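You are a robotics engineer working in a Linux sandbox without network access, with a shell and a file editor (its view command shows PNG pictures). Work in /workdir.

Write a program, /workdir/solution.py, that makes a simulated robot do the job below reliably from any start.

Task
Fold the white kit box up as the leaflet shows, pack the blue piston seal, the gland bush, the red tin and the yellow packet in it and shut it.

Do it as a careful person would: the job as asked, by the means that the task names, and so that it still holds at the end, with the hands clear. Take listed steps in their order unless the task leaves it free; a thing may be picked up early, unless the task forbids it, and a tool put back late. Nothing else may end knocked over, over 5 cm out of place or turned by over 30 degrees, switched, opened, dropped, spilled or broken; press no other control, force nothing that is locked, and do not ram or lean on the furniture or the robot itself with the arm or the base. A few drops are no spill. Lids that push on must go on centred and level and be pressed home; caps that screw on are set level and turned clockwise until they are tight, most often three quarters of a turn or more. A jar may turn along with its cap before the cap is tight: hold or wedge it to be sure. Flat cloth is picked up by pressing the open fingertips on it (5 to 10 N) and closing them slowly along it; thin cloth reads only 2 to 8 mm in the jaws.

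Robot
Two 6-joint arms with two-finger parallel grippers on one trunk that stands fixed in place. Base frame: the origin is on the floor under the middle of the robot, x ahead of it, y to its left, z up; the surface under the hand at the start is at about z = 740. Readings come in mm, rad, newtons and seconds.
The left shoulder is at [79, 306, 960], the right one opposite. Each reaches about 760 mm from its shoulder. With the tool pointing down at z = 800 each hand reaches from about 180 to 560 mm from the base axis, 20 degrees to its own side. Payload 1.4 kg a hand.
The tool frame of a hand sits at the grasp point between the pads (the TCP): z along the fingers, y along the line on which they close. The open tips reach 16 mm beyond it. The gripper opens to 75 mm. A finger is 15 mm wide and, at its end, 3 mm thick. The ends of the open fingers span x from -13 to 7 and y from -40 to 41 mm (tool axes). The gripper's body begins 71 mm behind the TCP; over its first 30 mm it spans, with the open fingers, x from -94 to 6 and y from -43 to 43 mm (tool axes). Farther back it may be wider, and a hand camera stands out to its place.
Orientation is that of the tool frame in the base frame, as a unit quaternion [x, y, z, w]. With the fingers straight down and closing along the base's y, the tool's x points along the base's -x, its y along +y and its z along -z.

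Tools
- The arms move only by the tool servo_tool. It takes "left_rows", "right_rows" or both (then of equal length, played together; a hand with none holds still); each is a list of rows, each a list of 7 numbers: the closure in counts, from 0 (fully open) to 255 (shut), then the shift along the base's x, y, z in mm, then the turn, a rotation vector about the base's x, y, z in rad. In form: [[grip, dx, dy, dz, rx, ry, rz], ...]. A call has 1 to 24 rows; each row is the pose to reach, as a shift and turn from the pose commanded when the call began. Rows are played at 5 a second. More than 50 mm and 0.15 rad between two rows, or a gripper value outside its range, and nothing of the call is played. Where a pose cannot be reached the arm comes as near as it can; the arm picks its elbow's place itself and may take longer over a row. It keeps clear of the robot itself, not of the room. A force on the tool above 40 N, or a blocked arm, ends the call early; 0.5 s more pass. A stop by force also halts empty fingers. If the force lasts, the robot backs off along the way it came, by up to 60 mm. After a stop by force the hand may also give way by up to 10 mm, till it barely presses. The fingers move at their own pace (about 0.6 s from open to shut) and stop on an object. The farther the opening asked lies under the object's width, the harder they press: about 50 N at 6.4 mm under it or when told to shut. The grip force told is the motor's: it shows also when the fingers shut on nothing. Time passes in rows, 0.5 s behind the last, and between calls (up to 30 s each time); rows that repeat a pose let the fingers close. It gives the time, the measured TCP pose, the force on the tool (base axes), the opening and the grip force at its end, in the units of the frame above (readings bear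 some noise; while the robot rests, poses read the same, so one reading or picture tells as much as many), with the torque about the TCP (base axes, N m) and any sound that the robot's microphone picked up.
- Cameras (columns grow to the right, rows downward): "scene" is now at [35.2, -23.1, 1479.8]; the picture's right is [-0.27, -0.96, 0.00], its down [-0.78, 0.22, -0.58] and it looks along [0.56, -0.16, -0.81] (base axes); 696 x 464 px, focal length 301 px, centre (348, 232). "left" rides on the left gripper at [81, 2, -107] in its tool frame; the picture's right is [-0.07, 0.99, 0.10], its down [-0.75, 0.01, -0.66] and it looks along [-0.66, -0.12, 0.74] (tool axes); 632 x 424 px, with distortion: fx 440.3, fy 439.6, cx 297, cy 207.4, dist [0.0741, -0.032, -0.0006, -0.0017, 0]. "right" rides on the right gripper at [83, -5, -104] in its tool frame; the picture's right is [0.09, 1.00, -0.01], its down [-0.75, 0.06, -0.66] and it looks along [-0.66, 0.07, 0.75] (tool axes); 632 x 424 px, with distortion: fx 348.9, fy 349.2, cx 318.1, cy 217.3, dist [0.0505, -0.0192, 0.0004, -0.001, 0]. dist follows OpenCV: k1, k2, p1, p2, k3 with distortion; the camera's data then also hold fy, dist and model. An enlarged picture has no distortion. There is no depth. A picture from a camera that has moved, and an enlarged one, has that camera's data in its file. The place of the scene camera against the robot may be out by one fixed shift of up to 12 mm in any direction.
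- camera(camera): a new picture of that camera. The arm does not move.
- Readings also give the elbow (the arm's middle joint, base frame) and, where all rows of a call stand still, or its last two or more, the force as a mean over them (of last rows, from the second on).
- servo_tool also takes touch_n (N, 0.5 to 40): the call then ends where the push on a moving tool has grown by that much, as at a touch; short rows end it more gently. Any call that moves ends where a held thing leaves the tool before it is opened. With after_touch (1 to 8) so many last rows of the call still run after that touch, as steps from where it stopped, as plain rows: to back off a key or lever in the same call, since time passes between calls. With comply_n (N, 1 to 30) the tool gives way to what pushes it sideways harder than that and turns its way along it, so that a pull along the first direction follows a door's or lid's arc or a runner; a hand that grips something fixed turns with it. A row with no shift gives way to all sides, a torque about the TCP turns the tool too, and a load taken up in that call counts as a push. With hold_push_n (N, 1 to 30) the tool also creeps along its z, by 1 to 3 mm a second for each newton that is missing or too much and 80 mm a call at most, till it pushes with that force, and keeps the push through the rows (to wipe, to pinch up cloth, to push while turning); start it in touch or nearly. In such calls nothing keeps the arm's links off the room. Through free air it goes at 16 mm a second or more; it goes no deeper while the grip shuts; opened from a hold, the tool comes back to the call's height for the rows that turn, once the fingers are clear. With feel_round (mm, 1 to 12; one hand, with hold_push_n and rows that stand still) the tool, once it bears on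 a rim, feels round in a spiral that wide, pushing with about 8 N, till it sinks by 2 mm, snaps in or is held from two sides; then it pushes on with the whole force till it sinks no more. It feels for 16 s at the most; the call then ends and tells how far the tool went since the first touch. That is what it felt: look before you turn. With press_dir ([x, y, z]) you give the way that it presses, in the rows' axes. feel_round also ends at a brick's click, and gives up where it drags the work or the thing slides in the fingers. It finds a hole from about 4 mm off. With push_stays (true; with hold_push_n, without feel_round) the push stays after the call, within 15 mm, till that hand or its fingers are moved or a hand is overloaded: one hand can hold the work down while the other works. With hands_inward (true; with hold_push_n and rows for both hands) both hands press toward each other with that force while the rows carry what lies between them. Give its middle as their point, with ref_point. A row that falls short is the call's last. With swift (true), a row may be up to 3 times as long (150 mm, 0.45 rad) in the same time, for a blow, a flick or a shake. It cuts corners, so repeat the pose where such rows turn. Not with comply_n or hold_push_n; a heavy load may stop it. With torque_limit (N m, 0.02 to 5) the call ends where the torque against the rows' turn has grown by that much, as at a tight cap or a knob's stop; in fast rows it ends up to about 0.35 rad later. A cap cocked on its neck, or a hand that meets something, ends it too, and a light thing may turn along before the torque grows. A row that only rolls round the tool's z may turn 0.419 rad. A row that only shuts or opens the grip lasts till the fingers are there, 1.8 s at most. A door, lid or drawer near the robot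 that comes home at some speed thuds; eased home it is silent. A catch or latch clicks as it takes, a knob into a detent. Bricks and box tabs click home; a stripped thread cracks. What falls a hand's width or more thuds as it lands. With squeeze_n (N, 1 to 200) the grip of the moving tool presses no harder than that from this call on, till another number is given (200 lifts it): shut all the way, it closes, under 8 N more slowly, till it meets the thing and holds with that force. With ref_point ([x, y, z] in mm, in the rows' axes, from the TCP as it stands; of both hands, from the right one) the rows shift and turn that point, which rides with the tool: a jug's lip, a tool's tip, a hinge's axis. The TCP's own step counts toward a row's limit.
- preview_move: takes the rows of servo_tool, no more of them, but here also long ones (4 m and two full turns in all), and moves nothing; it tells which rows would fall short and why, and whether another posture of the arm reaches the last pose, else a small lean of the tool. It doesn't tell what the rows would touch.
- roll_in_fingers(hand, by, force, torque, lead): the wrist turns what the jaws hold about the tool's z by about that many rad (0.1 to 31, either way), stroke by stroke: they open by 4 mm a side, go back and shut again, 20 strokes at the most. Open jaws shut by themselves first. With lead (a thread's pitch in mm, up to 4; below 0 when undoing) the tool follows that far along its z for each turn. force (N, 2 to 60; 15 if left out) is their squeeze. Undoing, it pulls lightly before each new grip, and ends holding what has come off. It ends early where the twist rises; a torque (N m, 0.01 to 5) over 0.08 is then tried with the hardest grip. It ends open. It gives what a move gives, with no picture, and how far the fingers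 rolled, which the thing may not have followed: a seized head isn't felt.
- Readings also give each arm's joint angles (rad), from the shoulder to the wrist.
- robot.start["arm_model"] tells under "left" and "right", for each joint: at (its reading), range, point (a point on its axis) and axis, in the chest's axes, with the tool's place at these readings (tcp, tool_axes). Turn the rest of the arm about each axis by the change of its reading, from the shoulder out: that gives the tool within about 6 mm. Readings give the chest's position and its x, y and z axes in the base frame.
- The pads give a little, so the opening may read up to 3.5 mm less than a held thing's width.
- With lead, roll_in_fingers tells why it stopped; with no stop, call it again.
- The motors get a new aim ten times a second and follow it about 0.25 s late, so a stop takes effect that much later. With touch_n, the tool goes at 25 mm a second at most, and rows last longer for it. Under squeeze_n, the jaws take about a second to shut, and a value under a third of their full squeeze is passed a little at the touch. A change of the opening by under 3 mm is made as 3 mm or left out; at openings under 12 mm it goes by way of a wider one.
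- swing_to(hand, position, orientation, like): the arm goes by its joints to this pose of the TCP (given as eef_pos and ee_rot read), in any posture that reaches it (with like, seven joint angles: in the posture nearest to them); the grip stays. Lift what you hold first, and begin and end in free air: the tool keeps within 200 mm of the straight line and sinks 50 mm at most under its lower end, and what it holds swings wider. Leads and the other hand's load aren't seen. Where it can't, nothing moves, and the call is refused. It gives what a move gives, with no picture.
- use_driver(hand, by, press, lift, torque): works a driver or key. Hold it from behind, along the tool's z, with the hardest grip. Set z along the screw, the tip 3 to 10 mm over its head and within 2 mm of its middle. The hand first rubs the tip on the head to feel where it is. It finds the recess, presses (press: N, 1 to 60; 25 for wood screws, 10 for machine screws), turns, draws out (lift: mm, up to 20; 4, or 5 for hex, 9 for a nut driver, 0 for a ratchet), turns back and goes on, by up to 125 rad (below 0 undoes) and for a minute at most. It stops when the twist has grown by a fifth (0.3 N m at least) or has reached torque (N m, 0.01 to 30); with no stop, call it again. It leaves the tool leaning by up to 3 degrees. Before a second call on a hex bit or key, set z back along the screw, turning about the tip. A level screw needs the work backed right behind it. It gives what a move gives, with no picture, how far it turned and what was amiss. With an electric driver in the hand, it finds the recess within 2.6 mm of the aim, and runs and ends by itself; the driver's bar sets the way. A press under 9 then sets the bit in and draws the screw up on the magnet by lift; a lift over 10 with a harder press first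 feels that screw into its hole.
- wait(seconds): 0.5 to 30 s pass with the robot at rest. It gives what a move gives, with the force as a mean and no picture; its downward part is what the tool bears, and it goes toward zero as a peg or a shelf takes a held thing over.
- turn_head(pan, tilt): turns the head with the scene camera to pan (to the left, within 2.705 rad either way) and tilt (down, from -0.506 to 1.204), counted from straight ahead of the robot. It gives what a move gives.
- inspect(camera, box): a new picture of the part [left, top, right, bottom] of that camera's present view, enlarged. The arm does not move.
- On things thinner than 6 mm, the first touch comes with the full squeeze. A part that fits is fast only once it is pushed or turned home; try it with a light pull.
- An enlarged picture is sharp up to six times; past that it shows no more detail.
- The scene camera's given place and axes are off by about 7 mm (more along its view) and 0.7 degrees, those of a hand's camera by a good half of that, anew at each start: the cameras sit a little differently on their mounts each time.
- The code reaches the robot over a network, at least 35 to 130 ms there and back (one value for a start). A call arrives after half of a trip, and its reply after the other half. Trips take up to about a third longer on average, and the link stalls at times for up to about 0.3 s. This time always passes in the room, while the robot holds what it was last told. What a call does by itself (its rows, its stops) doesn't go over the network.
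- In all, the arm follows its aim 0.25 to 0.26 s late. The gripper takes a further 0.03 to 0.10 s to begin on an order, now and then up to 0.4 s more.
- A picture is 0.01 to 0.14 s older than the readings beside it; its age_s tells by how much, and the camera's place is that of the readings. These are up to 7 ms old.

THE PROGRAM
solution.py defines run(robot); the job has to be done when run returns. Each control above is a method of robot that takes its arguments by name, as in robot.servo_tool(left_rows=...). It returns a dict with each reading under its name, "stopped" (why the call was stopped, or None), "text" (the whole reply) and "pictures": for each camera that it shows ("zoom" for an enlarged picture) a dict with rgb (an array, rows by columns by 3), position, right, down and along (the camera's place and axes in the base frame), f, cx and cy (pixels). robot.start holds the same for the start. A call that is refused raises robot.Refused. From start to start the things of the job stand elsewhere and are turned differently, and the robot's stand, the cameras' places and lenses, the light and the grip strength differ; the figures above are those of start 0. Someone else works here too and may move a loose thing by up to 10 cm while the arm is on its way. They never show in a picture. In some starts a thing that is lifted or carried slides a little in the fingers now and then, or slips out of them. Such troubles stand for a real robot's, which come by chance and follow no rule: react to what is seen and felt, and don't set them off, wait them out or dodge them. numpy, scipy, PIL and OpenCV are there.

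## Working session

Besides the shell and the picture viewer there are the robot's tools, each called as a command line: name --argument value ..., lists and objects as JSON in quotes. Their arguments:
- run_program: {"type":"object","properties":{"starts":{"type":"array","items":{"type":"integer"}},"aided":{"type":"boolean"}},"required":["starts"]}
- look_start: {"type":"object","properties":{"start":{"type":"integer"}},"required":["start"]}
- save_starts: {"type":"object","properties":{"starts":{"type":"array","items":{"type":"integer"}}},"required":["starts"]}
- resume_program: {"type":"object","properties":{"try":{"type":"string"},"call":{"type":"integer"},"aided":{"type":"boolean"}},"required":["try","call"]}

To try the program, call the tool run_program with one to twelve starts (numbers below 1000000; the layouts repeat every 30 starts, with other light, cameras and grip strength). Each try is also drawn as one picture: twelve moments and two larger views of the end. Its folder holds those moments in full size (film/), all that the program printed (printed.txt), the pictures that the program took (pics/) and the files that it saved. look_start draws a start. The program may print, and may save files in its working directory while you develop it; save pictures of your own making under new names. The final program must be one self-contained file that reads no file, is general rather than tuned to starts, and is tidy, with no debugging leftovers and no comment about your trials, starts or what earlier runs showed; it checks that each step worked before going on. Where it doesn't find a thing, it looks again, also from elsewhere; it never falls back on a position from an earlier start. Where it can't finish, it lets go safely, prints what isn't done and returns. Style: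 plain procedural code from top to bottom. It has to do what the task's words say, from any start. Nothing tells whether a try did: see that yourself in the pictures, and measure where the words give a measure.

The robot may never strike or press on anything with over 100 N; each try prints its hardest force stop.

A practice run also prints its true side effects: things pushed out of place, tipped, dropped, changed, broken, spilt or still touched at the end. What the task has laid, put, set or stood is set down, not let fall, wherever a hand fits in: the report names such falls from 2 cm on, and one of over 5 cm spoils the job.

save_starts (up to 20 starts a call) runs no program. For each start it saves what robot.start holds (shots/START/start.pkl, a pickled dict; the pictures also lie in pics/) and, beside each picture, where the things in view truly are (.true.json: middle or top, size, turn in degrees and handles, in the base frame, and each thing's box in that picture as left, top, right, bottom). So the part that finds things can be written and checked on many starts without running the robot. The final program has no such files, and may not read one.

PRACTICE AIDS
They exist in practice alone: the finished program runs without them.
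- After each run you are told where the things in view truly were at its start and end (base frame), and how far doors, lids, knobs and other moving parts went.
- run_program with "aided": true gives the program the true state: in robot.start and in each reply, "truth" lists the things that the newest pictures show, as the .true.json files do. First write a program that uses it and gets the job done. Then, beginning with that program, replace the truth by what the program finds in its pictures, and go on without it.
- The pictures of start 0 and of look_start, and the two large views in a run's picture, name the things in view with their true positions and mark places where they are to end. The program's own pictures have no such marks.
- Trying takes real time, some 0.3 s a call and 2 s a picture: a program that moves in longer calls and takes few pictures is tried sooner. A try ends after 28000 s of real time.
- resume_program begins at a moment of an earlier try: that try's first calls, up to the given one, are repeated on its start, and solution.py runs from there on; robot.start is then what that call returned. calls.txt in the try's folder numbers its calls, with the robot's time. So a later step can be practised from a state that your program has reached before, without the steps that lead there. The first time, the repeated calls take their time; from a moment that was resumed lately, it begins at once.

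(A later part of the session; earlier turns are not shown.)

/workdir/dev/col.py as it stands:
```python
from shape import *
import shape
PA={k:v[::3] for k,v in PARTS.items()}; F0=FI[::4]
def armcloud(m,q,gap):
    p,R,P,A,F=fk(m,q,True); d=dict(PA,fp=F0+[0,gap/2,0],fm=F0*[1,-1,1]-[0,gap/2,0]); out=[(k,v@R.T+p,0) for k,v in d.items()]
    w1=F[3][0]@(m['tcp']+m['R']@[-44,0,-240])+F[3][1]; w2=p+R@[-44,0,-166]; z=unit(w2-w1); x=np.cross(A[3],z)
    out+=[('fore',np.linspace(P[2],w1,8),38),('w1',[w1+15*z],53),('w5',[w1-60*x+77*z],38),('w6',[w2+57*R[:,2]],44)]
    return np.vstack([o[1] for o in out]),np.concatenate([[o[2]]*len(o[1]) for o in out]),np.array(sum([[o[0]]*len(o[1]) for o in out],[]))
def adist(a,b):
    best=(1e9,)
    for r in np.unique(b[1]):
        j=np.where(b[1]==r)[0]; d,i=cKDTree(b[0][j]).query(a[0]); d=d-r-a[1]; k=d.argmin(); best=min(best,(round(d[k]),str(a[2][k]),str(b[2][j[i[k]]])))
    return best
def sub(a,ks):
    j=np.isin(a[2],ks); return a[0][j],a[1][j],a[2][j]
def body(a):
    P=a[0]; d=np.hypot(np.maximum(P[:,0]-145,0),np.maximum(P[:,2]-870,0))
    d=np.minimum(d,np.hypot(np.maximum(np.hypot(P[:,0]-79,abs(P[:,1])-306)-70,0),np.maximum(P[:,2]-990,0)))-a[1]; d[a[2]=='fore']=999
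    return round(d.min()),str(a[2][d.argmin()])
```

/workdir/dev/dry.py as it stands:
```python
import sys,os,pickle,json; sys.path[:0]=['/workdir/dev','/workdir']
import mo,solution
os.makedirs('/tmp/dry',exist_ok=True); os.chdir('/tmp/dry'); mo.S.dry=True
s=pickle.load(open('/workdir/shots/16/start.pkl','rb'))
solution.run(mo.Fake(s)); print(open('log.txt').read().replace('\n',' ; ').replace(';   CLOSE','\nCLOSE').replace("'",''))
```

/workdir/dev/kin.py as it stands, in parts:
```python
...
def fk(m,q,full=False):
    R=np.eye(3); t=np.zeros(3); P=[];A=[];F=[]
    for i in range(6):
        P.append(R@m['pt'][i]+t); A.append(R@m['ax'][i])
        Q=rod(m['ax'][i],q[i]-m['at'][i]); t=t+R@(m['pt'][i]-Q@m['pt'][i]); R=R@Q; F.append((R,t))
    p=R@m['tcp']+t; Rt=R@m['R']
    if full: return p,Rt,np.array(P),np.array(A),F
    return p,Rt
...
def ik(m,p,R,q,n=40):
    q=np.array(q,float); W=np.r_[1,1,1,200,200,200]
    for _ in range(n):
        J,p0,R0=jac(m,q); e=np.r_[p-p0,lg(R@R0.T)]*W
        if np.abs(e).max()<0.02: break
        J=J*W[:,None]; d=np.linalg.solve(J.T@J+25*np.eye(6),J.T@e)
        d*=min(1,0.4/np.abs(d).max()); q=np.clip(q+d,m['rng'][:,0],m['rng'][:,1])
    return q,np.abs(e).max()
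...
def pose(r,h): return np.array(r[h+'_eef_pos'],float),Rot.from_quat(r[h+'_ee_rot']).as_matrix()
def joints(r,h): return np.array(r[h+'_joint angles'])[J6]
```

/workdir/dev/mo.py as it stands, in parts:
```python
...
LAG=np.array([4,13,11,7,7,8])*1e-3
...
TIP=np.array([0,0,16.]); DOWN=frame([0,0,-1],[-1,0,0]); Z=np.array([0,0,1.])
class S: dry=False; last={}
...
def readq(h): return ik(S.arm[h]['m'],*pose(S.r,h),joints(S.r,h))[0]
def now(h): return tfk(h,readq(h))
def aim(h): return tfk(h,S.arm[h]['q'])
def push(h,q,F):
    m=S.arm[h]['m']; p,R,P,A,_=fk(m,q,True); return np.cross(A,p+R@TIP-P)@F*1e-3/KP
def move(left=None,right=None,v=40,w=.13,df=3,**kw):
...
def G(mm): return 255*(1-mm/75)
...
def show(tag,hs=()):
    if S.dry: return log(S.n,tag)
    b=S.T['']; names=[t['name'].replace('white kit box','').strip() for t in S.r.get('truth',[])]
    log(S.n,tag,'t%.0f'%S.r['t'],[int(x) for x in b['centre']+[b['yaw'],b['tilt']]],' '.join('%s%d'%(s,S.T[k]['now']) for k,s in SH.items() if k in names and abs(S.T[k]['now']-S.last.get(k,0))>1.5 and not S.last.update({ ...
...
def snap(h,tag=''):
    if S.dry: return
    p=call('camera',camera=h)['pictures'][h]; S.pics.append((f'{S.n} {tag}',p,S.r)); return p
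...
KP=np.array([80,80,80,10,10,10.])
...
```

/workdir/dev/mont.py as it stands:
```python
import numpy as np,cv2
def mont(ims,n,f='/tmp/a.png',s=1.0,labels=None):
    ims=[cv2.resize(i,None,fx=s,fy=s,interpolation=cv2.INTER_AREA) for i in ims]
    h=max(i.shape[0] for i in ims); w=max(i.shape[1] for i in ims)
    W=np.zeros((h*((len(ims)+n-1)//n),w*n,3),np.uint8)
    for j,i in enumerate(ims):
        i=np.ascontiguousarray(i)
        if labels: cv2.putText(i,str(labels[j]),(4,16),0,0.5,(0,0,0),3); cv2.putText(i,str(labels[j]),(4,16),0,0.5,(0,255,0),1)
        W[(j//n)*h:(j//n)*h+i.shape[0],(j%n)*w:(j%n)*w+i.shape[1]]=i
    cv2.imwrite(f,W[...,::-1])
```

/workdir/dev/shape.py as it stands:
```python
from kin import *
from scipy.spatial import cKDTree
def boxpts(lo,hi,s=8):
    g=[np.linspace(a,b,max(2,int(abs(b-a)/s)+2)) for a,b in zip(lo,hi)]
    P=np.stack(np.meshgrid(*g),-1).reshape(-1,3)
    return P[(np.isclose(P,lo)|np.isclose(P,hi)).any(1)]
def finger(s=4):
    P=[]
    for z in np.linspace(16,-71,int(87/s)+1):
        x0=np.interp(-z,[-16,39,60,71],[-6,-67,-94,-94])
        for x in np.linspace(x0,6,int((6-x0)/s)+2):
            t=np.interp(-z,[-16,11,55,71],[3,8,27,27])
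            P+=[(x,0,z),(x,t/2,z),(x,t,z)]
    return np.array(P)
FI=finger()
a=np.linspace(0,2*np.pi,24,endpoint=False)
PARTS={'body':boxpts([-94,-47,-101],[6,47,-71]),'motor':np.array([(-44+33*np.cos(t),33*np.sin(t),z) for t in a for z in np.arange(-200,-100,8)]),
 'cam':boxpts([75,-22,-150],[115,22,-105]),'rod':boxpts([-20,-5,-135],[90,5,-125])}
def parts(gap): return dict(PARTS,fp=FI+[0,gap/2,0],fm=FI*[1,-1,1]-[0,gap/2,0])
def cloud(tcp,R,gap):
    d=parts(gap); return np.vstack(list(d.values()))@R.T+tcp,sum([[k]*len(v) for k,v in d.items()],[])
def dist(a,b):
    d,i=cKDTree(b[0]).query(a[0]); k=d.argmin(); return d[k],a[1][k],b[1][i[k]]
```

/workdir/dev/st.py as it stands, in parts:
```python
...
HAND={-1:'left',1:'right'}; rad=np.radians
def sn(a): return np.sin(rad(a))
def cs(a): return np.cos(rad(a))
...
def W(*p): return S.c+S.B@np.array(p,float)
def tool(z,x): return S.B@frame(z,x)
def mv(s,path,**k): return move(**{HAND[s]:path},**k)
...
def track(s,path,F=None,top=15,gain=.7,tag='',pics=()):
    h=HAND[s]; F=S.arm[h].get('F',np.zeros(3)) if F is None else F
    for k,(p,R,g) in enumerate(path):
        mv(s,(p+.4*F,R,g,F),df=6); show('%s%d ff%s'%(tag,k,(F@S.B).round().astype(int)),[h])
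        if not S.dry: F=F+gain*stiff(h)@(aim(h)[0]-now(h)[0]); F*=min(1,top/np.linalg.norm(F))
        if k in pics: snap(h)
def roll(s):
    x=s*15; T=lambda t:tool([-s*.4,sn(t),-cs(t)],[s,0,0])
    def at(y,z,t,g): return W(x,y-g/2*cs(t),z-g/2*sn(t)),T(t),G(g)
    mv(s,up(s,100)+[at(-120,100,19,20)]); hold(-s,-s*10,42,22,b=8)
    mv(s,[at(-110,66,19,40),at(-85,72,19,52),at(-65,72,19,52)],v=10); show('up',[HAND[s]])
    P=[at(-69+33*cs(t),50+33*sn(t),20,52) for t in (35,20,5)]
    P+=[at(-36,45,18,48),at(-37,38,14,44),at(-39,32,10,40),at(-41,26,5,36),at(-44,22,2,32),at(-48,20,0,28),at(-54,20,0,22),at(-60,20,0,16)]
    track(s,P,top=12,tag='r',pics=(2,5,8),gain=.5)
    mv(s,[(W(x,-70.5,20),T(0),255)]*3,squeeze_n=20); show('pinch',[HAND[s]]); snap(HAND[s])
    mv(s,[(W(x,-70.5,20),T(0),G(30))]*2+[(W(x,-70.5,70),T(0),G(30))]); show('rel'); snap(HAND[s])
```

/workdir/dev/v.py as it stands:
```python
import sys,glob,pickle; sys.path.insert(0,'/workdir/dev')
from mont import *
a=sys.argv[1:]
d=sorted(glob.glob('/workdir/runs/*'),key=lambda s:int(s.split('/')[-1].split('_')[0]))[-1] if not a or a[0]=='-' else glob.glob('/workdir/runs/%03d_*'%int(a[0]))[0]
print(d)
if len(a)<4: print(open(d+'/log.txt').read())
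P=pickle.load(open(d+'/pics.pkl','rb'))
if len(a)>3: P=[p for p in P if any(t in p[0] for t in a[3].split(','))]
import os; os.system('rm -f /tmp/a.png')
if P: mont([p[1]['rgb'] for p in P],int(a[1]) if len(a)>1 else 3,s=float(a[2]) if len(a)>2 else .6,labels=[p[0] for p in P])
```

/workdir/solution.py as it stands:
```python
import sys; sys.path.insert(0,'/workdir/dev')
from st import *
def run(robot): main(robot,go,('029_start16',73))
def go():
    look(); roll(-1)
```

resume_program --try "029_start16" --call 73 --aided true

```text
start 16: the program ran to its end; ended at 200 s after 21 calls; force stops 1, the hardest at 43 N; side effects: sk box is still touched; sk box inner is still touched; picture: runs/030_start16/film.png
truly, at the start (base frame, mm): white kit box middle [361.0, 7.0, 735.0], turned -92.0 degrees; blue piston seal middle [283.0, 229.0, 742.0], turned 62.0 degrees; white kit box inside top [363.0, 7.0, 737.0], turned -92.0 degrees; gland bush middle [517.0, 226.0, 742.0], turned -103.0 degrees; red tin middle [344.0, -291.0, 743.0], turned -123.0 degrees; yellow packet middle [295.0, -184.0, 743.0], turned -99.0 degrees; white kit box left front ear middle [266.0, 120.0, 735.0], turned to -0.0 degrees (shut 90.0, open 0.0); white kit box right side middle [357.0, -102.0, 735.0], turned to 0.0 degrees (shut 90.0, open 0.0); white kit box left side middle [365.0, 116.0, 735.0], turned to 0.0 degrees (shut 90.0, open 0.0); white kit box right front ear middle [257.0, -98.0, 735.0], turned to -0.0 degrees (shut 90.0, open 0.0); white kit box front wall middle [264.0, 11.0, 735.0], turned to -0.0 degrees (shut 90.0, open 0.0); white kit box wall top middle [238.0, 12.0, 735.0], turned to -0.0 degrees (shut 90.0, open 0.0); white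 kit box right back ear middle [453.0, -106.0, 735.0], turned to 0.0 degrees (shut 90.0, open 0.0); white kit box inner wall middle [213.0, 13.0, 735.0], turned to 0.0 degrees (shut 90.0, open 0.0); white kit box left back ear middle [461.0, 112.0, 735.0], turned to 0.0 degrees (shut 90.0, open 0.0); white kit box back wall middle [458.0, 3.0, 735.0], turned to -0.0 degrees (shut 90.0, open 0.0)
truly, at the end (base frame, mm): white kit box middle [459.0, -18.0, 735.0], turned -94.0 degrees; blue piston seal middle [283.0, 229.0, 742.0], turned 62.0 degrees; white kit box inside top [461.0, -18.0, 737.0], turned -94.0 degrees; gland bush middle [517.0, 226.0, 742.0], turned -103.0 degrees; red tin middle [344.0, -291.0, 743.0], turned -123.0 degrees; yellow packet middle [295.0, -184.0, 743.0], turned -99.0 degrees; white kit box wall top middle [379.0, -12.0, 783.0], turned to 33.1 degrees (shut 90.0, open 0.0); white kit box inner wall middle [401.0, -14.0, 793.0], turned to 46.3 degrees (shut 90.0, open 0.0); white kit box right back ear middle [526.0, -92.0, 764.0], turned to 86.8 degrees (shut 90.0, open 0.0); white kit box front wall middle [381.0, -12.0, 757.0], turned to 80.6 degrees (shut 90.0, open 0.0); white kit box left front ear middle [394.0, 52.0, 764.0], turned to 91.8 degrees (shut 90.0, open 0.0); white kit box back wall middle [555.0, -26.0, 735.0], turned to 0.0 degrees (shut 90.0, open 0.0); white kit box right side middle [452.0, -111.0, 757.0], turned to 74.3 degrees (shut 90.0, open 0.0); white kit box left back ear middle [535.0, 44.0, 764.0], turned to 89.7 degrees (shut 90.0, open 0.0); white kit box left side middle [466.0, 74.0, 757.0], turned to 74.4 degrees (shut 90.0, open 0.0); white kit box lid middle [647.0, -33.0, 735.0], turned to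 -0.0 degrees (shut 90.0, open 0.0)
truly, parts that move: white kit box left front ear turns from 90 (shut) to 0 (open) degrees: -0 at the start, -0 to 123.1 on the way, 91.8 at the end; white kit box right side turns from 90 (shut) to 0 (open) degrees: 0 at the start, 0 to 82.9 on the way, 74.3 at the end; white kit box left side turns from 90 (shut) to 0 (open) degrees: 0 at the start, 0 to 82.9 on the way, 74.4 at the end; white kit box right front ear turns from 90 (shut) to 0 (open) degrees: -0 at the start, -0 to 125.1 on the way, 108.1 at the end; white kit box front wall turns from 90 (shut) to 0 (open) degrees: -0 at the start, -0 to 96.1 on the way, 80.6 at the end; white kit box wall top turns from 90 (shut) to 0 (open) degrees: -0 at the start, -0 to 47.2 on the way, 33.1 at the end; white kit box right back ear turns from 90 (shut) to 0 (open) degrees: 0 at the start, 0 to 89.4 on the way, 86.8 at the end; white kit box inner wall turns from 90 (shut) to 0 (open) degrees: 0 at the start, 0 to 79.3 on the way, 46.3 at the end
```

```bash
cd /workdir && python3 dev/v.py - 3 .55
```

```text
/workdir/runs/030_start16
76 up t185 [458, -18, 735, -94, 0] L74 R73 LF89 RF89 LB89 RB86 F77 T28 I39 | l err [-5.2  1.7 -7. ] F [-2.8  2.   1.7] g51.6
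77 r0 ff[0 0 0] t185 [458, -18, 735, -94, 0] L75 R75 LF105 RF105 F94 | l err [-10.5   2.1  -8. ] F [-5.   3.   3.1] g51.6
78 r1 ff[0 0 1] t186 [458, -18, 735, -94, 0]  | l err [-12.8   2.7  -1. ] F [-5.   1.5  5.2] g51.3
79 r2 ff[ 0  2 -1] t187 [458, -18, 735, -94, 0] LF108 RF108 T30 | l err [-13.9   3.    6.6] F [-13.1   6.   13.8] g51.0
81 r3 ff[ 2  6 -6] t188 [458, -18, 735, -94, 0] R77 LF110 T33 I41 | l err [-14.1   3.5  13.7] F [-16.8   8.5  21.8] g47.3
82 r4 ff[ 3  7 -9] t190 [458, -18, 735, -94, 0] L78 LF112 T36 | l err [-12.5   2.9  20. ] F [-18.    8.7  27.2] g43.2
83 r5 ff[  3   7 -10] t190 [459, -18, 735, -94, 0] R78 LF118 T38 | l err [-9.9  2.6 25.1] F [-16.    8.4  27.7] g39.4
85 r6 ff[  3   6 -10] t192 [459, -18, 735, -94, 0] T41 I43 | l err [-7.4  1.9 29.8] F [-13.7   8.5  27.7] g35.4
86 r7 ff[  3   5 -11] t193 [459, -18, 735, -94, 0] L81 R81 LF119 T44 | l err [-4.6  1.6 32.8] F [-11.7   8.5  28.6] g31.3
87 r8 ff[  3   4 -11] t194 [459, -18, 735, -94, 0]  | l err [-0.8  0.9 33.5] F [-10.8   7.9  29.6] g27.3
89 r9 ff[  3   4 -11] t195 [459, -18, 735, -94, 0] T46 | l err [ 2.1 -1.2 34.1] F [-7.4  7.2 27.1] g23.5
90 r10 ff[  3   3 -11] t196 [459, -18, 735, -94, 0] L82 | l err [ 7.4 -2.1 34.1] F [-6.8  8.4 26.2] g18.0
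91 pinch t198 [459, -18, 735, -94, 0]  | l err [ 7.8 -3.2 31.5] F [-3.2  4.3 15.1] g11.0
93 rel t200 [459, -18, 735, -94, 0] L74 R74 LF91 F80 T33 I46
real 42
calls 94
```

View /tmp/a.png

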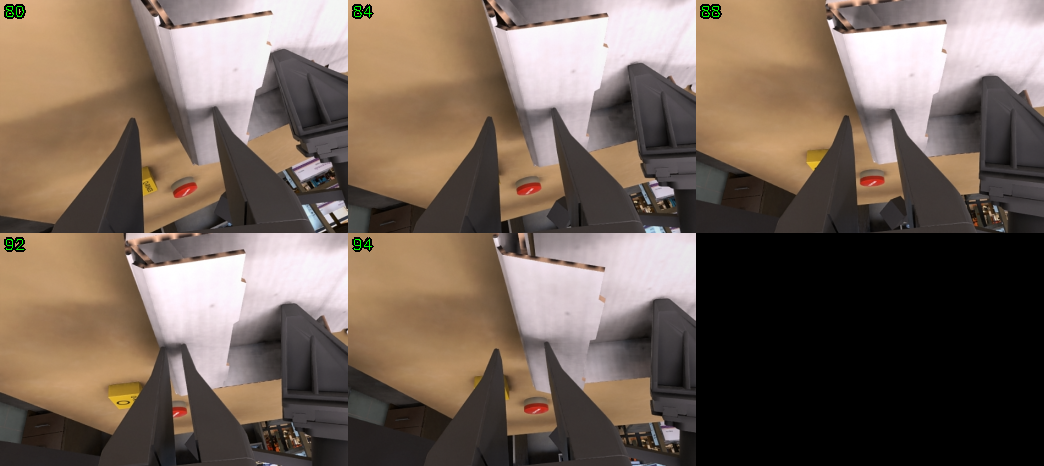

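```bash
cd /workdir && python3 - <<'E'
s=open('dev/st.py').read()
s=s[:s.index('def roll(s)')]+'''def mat(F,T,I,m,o=2):
    a=np.cumsum([F,T,I]); return -74-cs(a)@[45,6.9,m]-o*sn(a[2]),sn(a)@[45,6.9,m]-o*cs(a[2])
def roll(s):
    x=s*15; T=lambda t:tool([-s*.4,sn(t),-cs(t)],[s,0,0])
    def at(y,z,t,g): return W(x,y-g/2*cs(t),z-g/2*sn(t)),T(t),G(g)
    mv(s,[at(*mat(54,26,39,32,o),19,52) for o in (20,10,4)],v=10); show('up',[HAND[s]]); snap(HAND[s])
    P=[at(*mat(*a,32),20,55) for a in [(62,28,41),(72,30,43),(82,32,46),(90,35,50),(91,45,55)]]
    for a,t in [((50,60),17),((55,65),12),((62,68),6),((68,72),2),((74,76),0),((80,80),0)]:
        y,z=mat(90,*a,32); P.append(at(y,z,t,(y+76)/cs(t)))
    track(s,P,top=12,tag='r',pics=(2,5,8),gain=.5)
    mv(s,[(W(x,-70.5,15),T(0),255)]*3,squeeze_n=20); show('pinch',[HAND[s]]); snap(HAND[s])
    mv(s,[(W(x,-70.5,20),T(0),G(30))]*2+[(W(x,-70.5,70),T(0),G(30))]); show('rel'); snap(HAND[s])
'''
open('dev/st.py','w').write(s)
E
sed -i "s/('029_start16',73)/('030_start16',75)/" solution.py
python3 dev/dry.py | grep -o 'CLOSE[^;]*\|IK[^;]*'
```

```text
CLOSE 86 (real, (19, body, body, 0)) 
CLOSE 87 (real, (20, body, body, 0)) 
```

resume_program --try "030_start16" --call 75 --aided true

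```text
start 16: the program ran to its end; ended at 199 s after 20 calls; force stops 0; side effects: sk box is still touched; sk box inner is still touched; picture: runs/031_start16/film.png
truly, at the start (base frame, mm): white kit box middle [361.0, 7.0, 735.0], turned -92.0 degrees; blue piston seal middle [283.0, 229.0, 742.0], turned 62.0 degrees; white kit box inside top [363.0, 7.0, 737.0], turned -92.0 degrees; gland bush middle [517.0, 226.0, 742.0], turned -103.0 degrees; red tin middle [344.0, -291.0, 743.0], turned -123.0 degrees; yellow packet middle [295.0, -184.0, 743.0], turned -99.0 degrees; white kit box left front ear middle [266.0, 120.0, 735.0], turned to -0.0 degrees (shut 90.0, open 0.0); white kit box right side middle [357.0, -102.0, 735.0], turned to 0.0 degrees (shut 90.0, open 0.0); white kit box left side middle [365.0, 116.0, 735.0], turned to 0.0 degrees (shut 90.0, open 0.0); white kit box right front ear middle [257.0, -98.0, 735.0], turned to -0.0 degrees (shut 90.0, open 0.0); white kit box front wall middle [264.0, 11.0, 735.0], turned to -0.0 degrees (shut 90.0, open 0.0); white kit box wall top middle [238.0, 12.0, 735.0], turned to -0.0 degrees (shut 90.0, open 0.0); white kit box right back ear middle [453.0, -106.0, 735.0], turned to 0.0 degrees (shut 90.0, open 0.0); white kit box inner wall middle [213.0, 13.0, 735.0], turned to 0.0 degrees (shut 90.0, open 0.0); white kit box left back ear middle [461.0, 112.0, 735.0], turned to 0.0 degrees (shut 90.0, open 0.0); white kit box back wall middle [458.0, 3.0, 735.0], turned to -0.0 degrees (shut 90.0, open 0.0)
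truly, at the end (base frame, mm): white kit box middle [458.0, -18.0, 735.0], turned -94.0 degrees; blue piston seal middle [283.0, 229.0, 742.0], turned 62.0 degrees; white kit box inside top [460.0, -18.0, 737.0], turned -94.0 degrees; gland bush middle [517.0, 226.0, 742.0], turned -103.0 degrees; red tin middle [344.0, -291.0, 743.0], turned -123.0 degrees; yellow packet middle [295.0, -184.0, 743.0], turned -99.0 degrees; white kit box inner wall middle [399.0, -13.0, 791.0], turned to 50.7 degrees (shut 90.0, open 0.0); white kit box wall top middle [376.0, -12.0, 782.0], turned to 35.7 degrees (shut 90.0, open 0.0); white kit box right back ear middle [525.0, -91.0, 763.0], turned to 86.8 degrees (shut 90.0, open 0.0); white kit box front wall middle [380.0, -12.0, 757.0], turned to 77.6 degrees (shut 90.0, open 0.0); white kit box left front ear middle [393.0, 52.0, 764.0], turned to 91.2 degrees (shut 90.0, open 0.0); white kit box back wall middle [555.0, -25.0, 735.0], turned to 0.1 degrees (shut 90.0, open 0.0); white kit box right side middle [451.0, -110.0, 757.0], turned to 75.2 degrees (shut 90.0, open 0.0); white kit box left back ear middle [534.0, 44.0, 763.0], turned to 89.7 degrees (shut 90.0, open 0.0); white kit box left side middle [465.0, 74.0, 757.0], turned to 75.4 degrees (shut 90.0, open 0.0); white kit box lid middle [646.0, -32.0, 735.0], turned to -0.0 degrees (shut 90.0, open 0.0)
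truly, parts that move: white kit box left front ear turns from 90 (shut) to 0 (open) degrees: -0 at the start, -0 to 113.2 on the way, 91.2 at the end; white kit box right side turns from 90 (shut) to 0 (open) degrees: 0 at the start, 0 to 82.9 on the way, 75.2 at the end; white kit box left side turns from 90 (shut) to 0 (open) degrees: 0 at the start, 0 to 82.9 on the way, 75.4 at the end; white kit box right front ear turns from 90 (shut) to 0 (open) degrees: -0 at the start, -0 to -0 on the way, -0 at the end; white kit box front wall turns from 90 (shut) to 0 (open) degrees: -0 at the start, -0 to 94.7 on the way, 77.6 at the end; white kit box wall top turns from 90 (shut) to 0 (open) degrees: -0 at the start, -0 to 45.5 on the way, 35.7 at the end; white kit box right back ear turns from 90 (shut) to 0 (open) degrees: 0 at the start, 0 to 86.8 on the way, 86.8 at the end; white kit box inner wall turns from 90 (shut) to 0 (open) degrees: 0 at the start, 0 to 50.8 on the way, 50.7 at the end
```

```bash
cd /workdir && python3 dev/v.py - 3 .55
```

```text
/workdir/runs/031_start16
76 up t184 [458, -18, 735, -94, 0] L74 R73 LF89 LB89 RB86 F55 T26 I39 | l err [-4.3  1.  -7.1] F [-0.7  1.2  0. ] g52.5
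78 r0 ff[0 0 0] t185 [458, -18, 735, -94, 0] F64 T29 I42 | l err [-5.2  1.1 -6.2] F [-2.7  2.   0.5] g55.4
79 r1 ff[0 0 1] t186 [458, -18, 735, -94, 0] F76 | l err [-5.5  1.  -4.9] F [-2.9  1.   0.7] g55.4
80 r2 ff[-1  0  2] t187 [458, -18, 735, -94, 0] LF101 F90 | l err [-3.5  0.5 -2. ] F [-1.9  0.7  1. ] g55.4
82 r3 ff[-1  0  2] t188 [458, -18, 735, -94, 0] L76 R75 LF107 F94 | l err [-7.8  0.6  3.6] F [-9.  4.  7.] g55.1
83 r4 ff[ 0  2 -1] t189 [458, -18, 735, -94, 0]  | l err [-9.2  1.1 12.8] F [-11.8   6.4  15.8] g55.1
84 r5 ff[ 2  6 -6] t190 [458, -18, 735, -94, 0] LF110 T31 I45 | l err [-7.5  1.6 17.9] F [-17.5  10.2  23.3] g38.6
86 r6 ff[  3   7 -10] t190 [458, -18, 735, -94, 0] L77 R78 | l err [-6.9  1.5 23.2] F [-16.1   8.7  26.3] g38.6
87 r7 ff[  3   6 -10] t192 [458, -18, 735, -94, 0] L79 R79 LF112 T35 I49 | l err [-3.6  0.9 26.8] F [-14.2   7.4  26.4] g34.5
88 r8 ff[  3   5 -10] t193 [458, -18, 735, -94, 0] T38 | l err [ 0.5  0.3 30.3] F [-13.1   9.4  27.4] g29.6
90 r9 ff[  3   4 -11] t194 [458, -18, 735, -94, 0] L81 R81 T40 | l err [ 3.9 -0.4 33.4] F [-8.6  7.2 28.1] g25.8
91 r10 ff[  3   4 -11] t195 [458, -18, 735, -94, 0] F92 T43 I47 | l err [ 5.3 -1.9 34.1] F [-5.3  7.  30.7] g22.9
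92 pinch t197 [458, -18, 735, -94, 0]  | l err [ 7.8 -5.5 36.6] F [-1.3  3.1 18.2] g13.0
94 rel t198 [458, -18, 735, -94, 0] L75 R75 LF91 F77 T35 I50
real 32
calls 95
```

View /tmp/a.png

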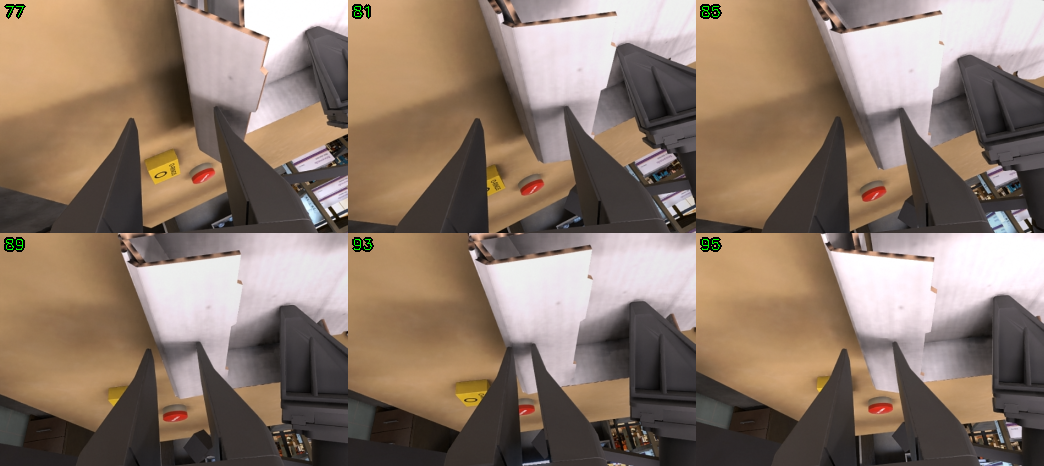

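```bash
cd /workdir
cat > /tmp/t8.py <<'E'
import sys,pickle,glob; sys.path.insert(0,'/workdir/dev')
from mo import *
from scipy.optimize import least_squares
np.set_printoptions(precision=2)
D={'left':[],'right':[]}
for d in sorted(glob.glob('runs/*_start16')):
    try: H=pickle.load(open(d+'/hist.pkl','rb')); St=pickle.load(open(d+'/states.pkl','rb'))
    except: continue
    for n,name,k,r in H:
        if name!='servo_tool' or n not in St or r['stopped'] or 'out of reach' in r['text']: continue
        for h in D:
            a=St[n][0][h]
            if h+'_rows' not in k or np.abs(a.get('F',[1])).max()>0 or np.linalg.norm(r[h+'_wrist_force'])>2.5: continue
            q=ik(a['m'],*pose(r,h),joints(r,h))[0]; p,R,P,A,_=fk(a['m'],q,True)
            if p[2]<765: continue
            X=np.c_[np.cross(A,p-P)@-Z*1e-3,np.array([np.cross(A,R[:,i])@-Z for i in range(3)]).T*.1]/KP[:,None]
            D[h].append((q-a['q'],X,a['lag']/LAG,np.cross(A,p+R@TIP-P)))
for h in D:
    E,X,L,J=map(np.array,zip(*D[h])); print(h,len(E))
    f=lambda x:E-X@x[:4]-L*x[4:10]*1e-3-x[10:]*1e-3
    r=least_squares(lambda x:np.r_[f(x).ravel()*1e3,x[10:]*3],np.zeros(16),loss='soft_l1'); print(r.x)
    for e in E,f(r.x): t=np.einsum('nj,njk->nk',e,J); print(' joint rms',np.sqrt((e**2).mean(0))*1e3,'tip mean',t.mean(0),'sd',t.std(0))
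E
python3 /tmp/t8.py
```

```text
left 63
[ 0.32 -0.3  -0.   -1.27 -0.6  -0.52  2.83 -0.55  3.51  0.44  0.01 -0.27  0.2   0.22 -1.79  0.16]
 joint rms [3.23 5.48 9.75 9.07 9.36 4.49] tip mean [-1.11 -0.22 -0.8 ] sd [2.13 1.73 2.22]
 joint rms [3.16 5.3  9.51 9.1  7.62 4.49] tip mean [-0.39 -0.01 -0.47] sd [1.9  1.57 2.28]
right 27
[ 0.11 -0.42  0.1  -1.41 -1.64 -1.61  3.58 -4.95 -0.02  0.45 -0.15 -0.04 -0.07  0.29 -0.09 -0.6 ]
 joint rms [ 3.32  5.54  7.79 10.66  7.36  4.52] tip mean [-0.99 -0.38 -1.06] sd [2.33 2.24 1.4 ]
 joint rms [2.76 5.   7.64 9.58 6.64 4.47] tip mean [-0.19 -0.76 -0.35] sd [1.78 1.85 1.5 ]
```

```bash
cd /workdir && cat >> dev/mo.py <<'E'
def anchor(h,k=.8):
    if S.dry: return
    a=S.arm[h]; a['cmd']=fk(a['m'],a['q']+a['lag']+k*(readq(h)-a['q']))
E
python3 - <<'E'
s=open('/workdir/dev/st.py').read()
s=s.replace("mv(s,[at(*mat(54,26,39,32,o),19,52) for o in (20,10,4)],v=10)","mv(s,[at(*mat(54,26,39,32,o),19,52) for o in (30,18)],v=10); anchor(HAND[s],1); mv(s,[at(*mat(54,26,39,35,o),19,52) for o in (10,4)],v=10)").replace("mat(*a,32)","mat(*a,35)").replace("mat(90,*a,32)","mat(90,*a,34)")
open('/workdir/dev/st.py','w').write(s)
E
```

```text
(no output)
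```

resume_program --try "030_start16" --call 75 --aided true

```text
start 16: the program ran to its end; ended at 201 s after 21 calls; force stops 0; side effects: sk box is still touched; sk box inner is still touched; picture: runs/032_start16/film.png
truly, at the start (base frame, mm): white kit box middle [361.0, 7.0, 735.0], turned -92.0 degrees; blue piston seal middle [283.0, 229.0, 742.0], turned 62.0 degrees; white kit box inside top [363.0, 7.0, 737.0], turned -92.0 degrees; gland bush middle [517.0, 226.0, 742.0], turned -103.0 degrees; red tin middle [344.0, -291.0, 743.0], turned -123.0 degrees; yellow packet middle [295.0, -184.0, 743.0], turned -99.0 degrees; white kit box left front ear middle [266.0, 120.0, 735.0], turned to -0.0 degrees (shut 90.0, open 0.0); white kit box right side middle [357.0, -102.0, 735.0], turned to 0.0 degrees (shut 90.0, open 0.0); white kit box left side middle [365.0, 116.0, 735.0], turned to 0.0 degrees (shut 90.0, open 0.0); white kit box right front ear middle [257.0, -98.0, 735.0], turned to -0.0 degrees (shut 90.0, open 0.0); white kit box front wall middle [264.0, 11.0, 735.0], turned to -0.0 degrees (shut 90.0, open 0.0); white kit box wall top middle [238.0, 12.0, 735.0], turned to -0.0 degrees (shut 90.0, open 0.0); white kit box right back ear middle [453.0, -106.0, 735.0], turned to 0.0 degrees (shut 90.0, open 0.0); white kit box inner wall middle [213.0, 13.0, 735.0], turned to 0.0 degrees (shut 90.0, open 0.0); white kit box left back ear middle [461.0, 112.0, 735.0], turned to 0.0 degrees (shut 90.0, open 0.0); white kit box back wall middle [458.0, 3.0, 735.0], turned to -0.0 degrees (shut 90.0, open 0.0)
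truly, at the end (base frame, mm): white kit box middle [458.0, -18.0, 735.0], turned -94.0 degrees; blue piston seal middle [283.0, 229.0, 742.0], turned 62.0 degrees; white kit box inside top [460.0, -18.0, 737.0], turned -94.0 degrees; gland bush middle [517.0, 226.0, 742.0], turned -103.0 degrees; red tin middle [344.0, -291.0, 743.0], turned -123.0 degrees; yellow packet middle [295.0, -184.0, 743.0], turned -99.0 degrees; white kit box inner wall middle [392.0, -13.0, 795.0], turned to 47.5 degrees (shut 90.0, open 0.0); white kit box wall top middle [372.0, -11.0, 781.0], turned to 33.1 degrees (shut 90.0, open 0.0); white kit box right back ear middle [525.0, -91.0, 764.0], turned to 86.8 degrees (shut 90.0, open 0.0); white kit box front wall middle [377.0, -12.0, 757.0], turned to 72.5 degrees (shut 90.0, open 0.0); white kit box back wall middle [555.0, -25.0, 735.0], turned to 0.0 degrees (shut 90.0, open 0.0); white kit box left front ear middle [392.0, 53.0, 765.0], turned to 89.1 degrees (shut 90.0, open 0.0); white kit box right side middle [451.0, -110.0, 757.0], turned to 73.7 degrees (shut 90.0, open 0.0); white kit box left back ear middle [534.0, 45.0, 764.0], turned to 89.7 degrees (shut 90.0, open 0.0); white kit box left side middle [465.0, 75.0, 757.0], turned to 74.0 degrees (shut 90.0, open 0.0); white kit box lid middle [646.0, -32.0, 735.0], turned to -0.0 degrees (shut 90.0, open 0.0)
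truly, parts that move: white kit box left front ear turns from 90 (shut) to 0 (open) degrees: -0 at the start, -0 to 112.1 on the way, 89.1 at the end; white kit box right side turns from 90 (shut) to 0 (open) degrees: 0 at the start, 0 to 83.6 on the way, 73.7 at the end; white kit box left side turns from 90 (shut) to 0 (open) degrees: 0 at the start, 0 to 83.5 on the way, 74 at the end; white kit box right front ear turns from 90 (shut) to 0 (open) degrees: -0 at the start, -0 to -0 on the way, -0 at the end; white kit box front wall turns from 90 (shut) to 0 (open) degrees: -0 at the start, -0 to 94.8 on the way, 72.5 at the end; white kit box wall top turns from 90 (shut) to 0 (open) degrees: -0 at the start, -0 to 33.1 on the way, 33.1 at the end; white kit box right back ear turns from 90 (shut) to 0 (open) degrees: 0 at the start, 0 to 86.8 on the way, 86.8 at the end; white kit box inner wall turns from 90 (shut) to 0 (open) degrees: 0 at the start, 0 to 69.3 on the way, 47.5 at the end
```

```bash
cd /workdir && python3 dev/v.py - 3 .55
```

```text
/workdir/runs/032_start16
77 up t185 [458, -18, 735, -94, 0] L74 R73 LF89 LB89 RB86 F55 T26 I39 | l err [ 3.  -3.6  2.2] F [-2.1  3.  -0.1] g52.5
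79 r0 ff[0 0 0] t186 [458, -18, 735, -94, 0] F62 T28 I41 | l err [-0.4 -3.   3.1] F [-2.7  1.   0. ] g55.4
80 r1 ff[ 0  0 -1] t187 [458, -18, 735, -94, 0] F72 T30 I44 | l err [-0.4 -2.8  2.2] F [-2.4  1.3  1.1] g55.4
81 r2 ff[ 0  1 -1] t188 [458, -18, 735, -94, 0] LF93 F81 T32 I46 | l err [-0.8 -2.7  2.2] F [-2.9  1.5  1.9] g55.4
83 r3 ff[ 0  1 -2] t189 [458, -18, 735, -94, 0] L76 R76 LF110 F94 T30 | l err [ 1.6 -3.   4.4] F [-2.2  0.8  2.1] g55.4
84 r4 ff[ 0  1 -3] t190 [458, -18, 735, -94, 0] I48 | l err [ 0.8 -3.  12.8] F [-7.7  3.5  9.1] g55.4
85 r5 ff[ 1  3 -6] t191 [458, -18, 735, -94, 0] L79 R79 LF112 I53 | l err [ 2.3 -2.8 15.8] F [-8.   2.9 13.4] g42.3
87 r6 ff[  2   5 -11] t192 [458, -18, 735, -94, 0] T29 I60 | l err [ 2.9 -2.5 20.4] F [-12.    6.1  20.8] g40.6
88 r7 ff[  2   5 -11] t194 [458, -18, 735, -94, 0] L80 R80 I64 | l err [ 4.4 -2.8 24.9] F [-12.1   6.8  21.6] g38.9
89 r8 ff[  2   4 -11] t195 [458, -18, 735, -94, 0]  | l err [ 6.6 -3.1 28.9] F [-9.6  7.4 22.8] g38.0
91 r9 ff[  3   4 -11] t196 [458, -18, 735, -94, 0] L82 R82 I67 | l err [ 8.6 -3.4 32. ] F [-9.4  7.7 24.7] g37.7
92 r10 ff[  3   3 -11] t197 [458, -18, 735, -94, 0] F92 | l err [ 8.7 -5.6 35.6] F [-4.2  5.3 27.7] g36.8
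93 pinch t199 [458, -18, 735, -94, 0] I69 | l err [12.1 -6.9 32.9] F [-3.6  2.4 11.7] g31.0
95 rel t201 [458, -18, 735, -94, 0] L74 R73 LF89 F72 T33 I47
real 35
calls 96
```

View /tmp/a.png

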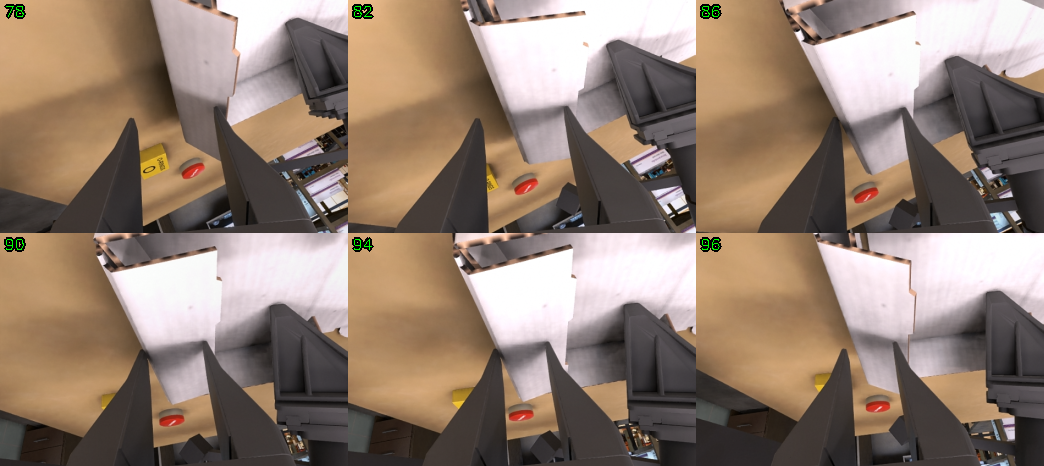

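```bash
cd /workdir && python3 - <<'E'
s=open('/workdir/dev/st.py').read()
a=s.index("    P=[at(*mat(*a,35)"); b=s.index("    track(s,P,top=12")
s=s[:a]+'''    P=[at(*mat(*a,35),20,60) for a in [(62,28,41),(72,30,43),(78,34,48),(80,38,55),(80,42,62)]]
    for a,t,e in [((80,47,68),17,92),((80,53,73),12,90),((82,59,77),6,86),((84,66,80),2,82),((86,74,82),0,78),((88,80,84),0,76)]:
        y,z=mat(*a,33); P.append(at(y,z,t,(y+e)/cs(t)))
'''+s[b:]
open('/workdir/dev/st.py','w').write(s)
E
```

```text
(no output)
```

resume_program --try "030_start16" --call 75 --aided true

```text
start 16: the program ran to its end; ended at 200 s after 21 calls; force stops 0; side effects: sk box is still touched; sk box inner is still touched; picture: runs/033_start16/film.png
truly, at the start (base frame, mm): white kit box middle [361.0, 7.0, 735.0], turned -92.0 degrees; blue piston seal middle [283.0, 229.0, 742.0], turned 62.0 degrees; white kit box inside top [363.0, 7.0, 737.0], turned -92.0 degrees; gland bush middle [517.0, 226.0, 742.0], turned -103.0 degrees; red tin middle [344.0, -291.0, 743.0], turned -123.0 degrees; yellow packet middle [295.0, -184.0, 743.0], turned -99.0 degrees; white kit box left front ear middle [266.0, 120.0, 735.0], turned to -0.0 degrees (shut 90.0, open 0.0); white kit box right side middle [357.0, -102.0, 735.0], turned to 0.0 degrees (shut 90.0, open 0.0); white kit box left side middle [365.0, 116.0, 735.0], turned to 0.0 degrees (shut 90.0, open 0.0); white kit box right front ear middle [257.0, -98.0, 735.0], turned to -0.0 degrees (shut 90.0, open 0.0); white kit box front wall middle [264.0, 11.0, 735.0], turned to -0.0 degrees (shut 90.0, open 0.0); white kit box wall top middle [238.0, 12.0, 735.0], turned to -0.0 degrees (shut 90.0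, open 0.0); white kit box right back ear middle [453.0, -106.0, 735.0], turned to 0.0 degrees (shut 90.0, open 0.0); white kit box inner wall middle [213.0, 13.0, 735.0], turned to 0.0 degrees (shut 90.0, open 0.0); white kit box left back ear middle [461.0, 112.0, 735.0], turned to 0.0 degrees (shut 90.0, open 0.0); white kit box back wall middle [458.0, 3.0, 735.0], turned to -0.0 degrees (shut 90.0, open 0.0)
truly, at the end (base frame, mm): white kit box middle [458.0, -18.0, 735.0], turned -94.0 degrees; blue piston seal middle [283.0, 229.0, 742.0], turned 62.0 degrees; white kit box inside top [460.0, -18.0, 737.0], turned -94.0 degrees; gland bush middle [517.0, 226.0, 742.0], turned -103.0 degrees; red tin middle [344.0, -291.0, 743.0], turned -123.0 degrees; yellow packet middle [295.0, -184.0, 743.0], turned -99.0 degrees; white kit box inner wall middle [394.0, -13.0, 794.0], turned to 47.2 degrees (shut 90.0, open 0.0); white kit box wall top middle [373.0, -11.0, 782.0], turned to 32.9 degrees (shut 90.0, open 0.0); white kit box right back ear middle [525.0, -91.0, 764.0], turned to 86.8 degrees (shut 90.0, open 0.0); white kit box front wall middle [378.0, -12.0, 757.0], turned to 74.4 degrees (shut 90.0, open 0.0); white kit box back wall middle [554.0, -25.0, 735.0], turned to 0.0 degrees (shut 90.0, open 0.0); white kit box left front ear middle [392.0, 53.0, 765.0], turned to 89.4 degrees (shut 90.0, open 0.0); white kit box right side middle [451.0, -110.0, 757.0], turned to 73.8 degrees (shut 90.0, open 0.0); white kit box left back ear middle [534.0, 45.0, 764.0], turned to 89.7 degrees (shut 90.0, open 0.0); white kit box left side middle [465.0, 75.0, 757.0], turned to 74.0 degrees (shut 90.0, open 0.0); white kit box lid middle [646.0, -32.0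, 735.0], turned to -0.0 degrees (shut 90.0, open 0.0)
truly, parts that move: white kit box left front ear turns from 90 (shut) to 0 (open) degrees: -0 at the start, -0 to 113.9 on the way, 89.4 at the end; white kit box right side turns from 90 (shut) to 0 (open) degrees: 0 at the start, 0 to 83.3 on the way, 73.8 at the end; white kit box left side turns from 90 (shut) to 0 (open) degrees: 0 at the start, 0 to 83.2 on the way, 74 at the end; white kit box right front ear turns from 90 (shut) to 0 (open) degrees: -0 at the start, -0 to -0 on the way, -0 at the end; white kit box front wall turns from 90 (shut) to 0 (open) degrees: -0 at the start, -0 to 94 on the way, 74.4 at the end; white kit box wall top turns from 90 (shut) to 0 (open) degrees: -0 at the start, -0 to 33.2 on the way, 32.9 at the end; white kit box right back ear turns from 90 (shut) to 0 (open) degrees: 0 at the start, 0 to 86.8 on the way, 86.8 at the end; white kit box inner wall turns from 90 (shut) to 0 (open) degrees: 0 at the start, 0 to 67.5 on the way, 47.2 at the end
```

```bash
cd /workdir && python3 dev/v.py - 3 .55
```

```text
/workdir/runs/033_start16
77 up t185 [458, -18, 735, -94, 0] L74 R73 LF89 LB89 RB86 F56 T26 I39 | l err [ 3.4 -3.7  2.6] F [ 0.6  0.3 -0.6] g52.5
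79 r0 ff[0 0 0] t186 [458, -18, 735, -94, 0] F62 T28 I42 | l err [ 0.7 -2.9  3.1] F [-2.8  0.7  0.4] g59.4
80 r1 ff[ 0  0 -1] t187 [458, -18, 735, -94, 0] F70 T30 I44 | l err [-0.8 -3.   2.3] F [-3.   1.8  1.4] g59.4
81 r2 ff[ 0  1 -1] t188 [458, -18, 735, -94, 0] LF92 F79 T33 I48 | l err [ 1.4 -3.3  2.7] F [-3.1  1.5  1.6] g59.4
83 r3 ff[ 0  1 -1] t189 [458, -18, 735, -94, 0] LF101 F86 | l err [ 3.7 -3.4  6.3] F [-2.4  1.8  2.7] g59.4
84 r4 ff[ 0  1 -3] t190 [458, -18, 735, -94, 0] L77 R77 LF111 F93 | l err [ 9.4 -4.5  8.2] F [-1.4  0.8  4.4] g59.7
85 r5 ff[ 0  1 -3] t191 [458, -18, 735, -94, 0] I50 | l err [10.9 -4.5 12.1] F [-2.1  0.6  5.3] g50.8
87 r6 ff[ 1  1 -5] t192 [458, -18, 735, -94, 0] L79 R79 LF113 I54 | l err [12.9 -4.5 16.2] F [-4.2  3.3 10.5] g44.7
88 r7 ff[ 1  1 -8] t193 [458, -18, 735, -94, 0] T28 I62 | l err [12.7 -4.3 21.9] F [-5.9  4.7 15.6] g39.7
89 r8 ff[  2   2 -12] t193 [458, -18, 735, -94, 0]  | l err [12.3 -4.2 28.2] F [-7.5  5.7 21.3] g38.3
91 r9 ff[  2   2 -12] t195 [458, -18, 735, -94, 0] L81 R81 I64 | l err [11.4 -5.4 32.1] F [-7.7  6.  25.2] g38.0
92 r10 ff[  2   2 -12] t196 [458, -18, 735, -94, 0] I66 | l err [10.8 -5.9 35. ] F [-4.2  5.9 27.4] g38.0
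93 pinch t198 [458, -18, 735, -94, 0] L83 R83 T29 | l err [12.5 -7.1 33. ] F [-2.1  3.1 13.3] g32.5
95 rel t200 [458, -18, 735, -94, 0] L74 R73 LF90 F74 T33 I47
real 34
calls 96
```

View /tmp/a.png

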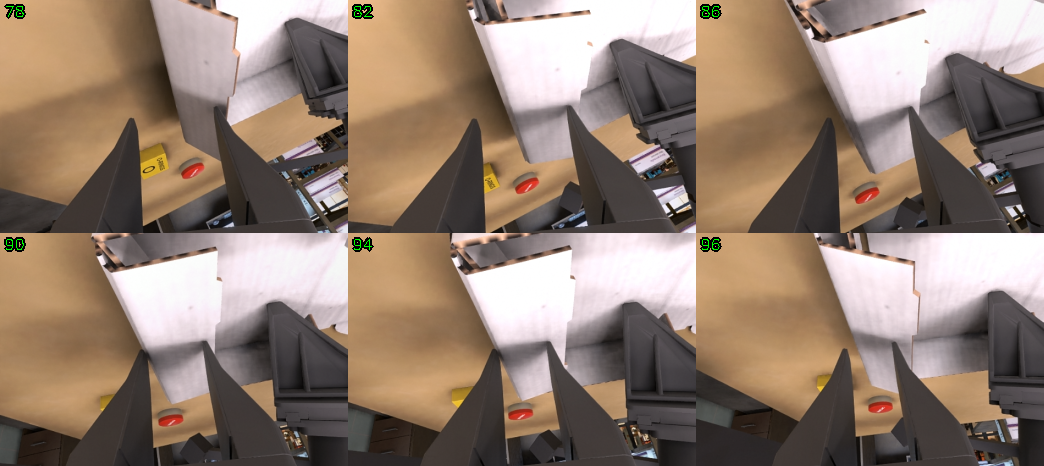

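```bash
cd /workdir && python3 - <<'E'
s=open('/workdir/dev/mo.py').read()
s=s.replace("def push(h,q,F):\n    m=S.arm[h]['m']; p,R,P,A,_=fk(m,q,True); return np.cross(A,p+R@TIP-P)","def push(h,q,F):\n    m=S.arm[h]['m']; p,R,P,A,_=fk(m,q,True); return np.cross(A,p+R@(TIP+S.arm[h].get('o',0))-P)")
open('/workdir/dev/mo.py','w').write(s)
s=open('/workdir/dev/st.py').read()
a=s.index("    P=[at(*mat(*a,35)"); b=s.index("    mv(s,[(W(x,-70.5,15)")
s=s[:a]+'''    h=HAND[s]; g=66; t=10; sg=np.sign(T(0)[:,1]@S.B[:,1]); S.arm[h]['o']=np.array([0,sg*g/2,0])
    mv(s,[at(*mat(*a,35),t,g)+(S.B@[0,0,-1],) for a,t in [((62,28,41),16),((70,30,45),13),((74,36,52),10)]]); fz=2; fy=0
    for k in range(14):
        p,R=now(h); _,y,z=(p+R[:,1]*sg*g/2-S.c)@S.B; z+=.3*fz
        if z<27: break
        yd=np.interp(z,[20,30,45,60],[-52,-46,-43,-45]); fz=min(fz+1.5,16); fy=np.clip(fy+.1*(yd-y),-4,4)
        mv(s,at(yd,z-.3*fz-2,t,g)+(S.B@[0,fy-.35*fz,-fz],)); show('y%.0f z%.0f f %.1f %.1f'%(y,z,fy-.35*fz,fz),[h])
        if k%4==3: snap(h)
    snap(h)
    if z>27: raise Abort
    F=S.arm[h]['F']; mv(s,at(y,z-.3*fz,0,y+82)+(F,)); show('near',[h]); S.arm[h]['o']=0
'''+s[b:]
open('/workdir/dev/st.py','w').write(s)
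E
```

```text
(no output)
```

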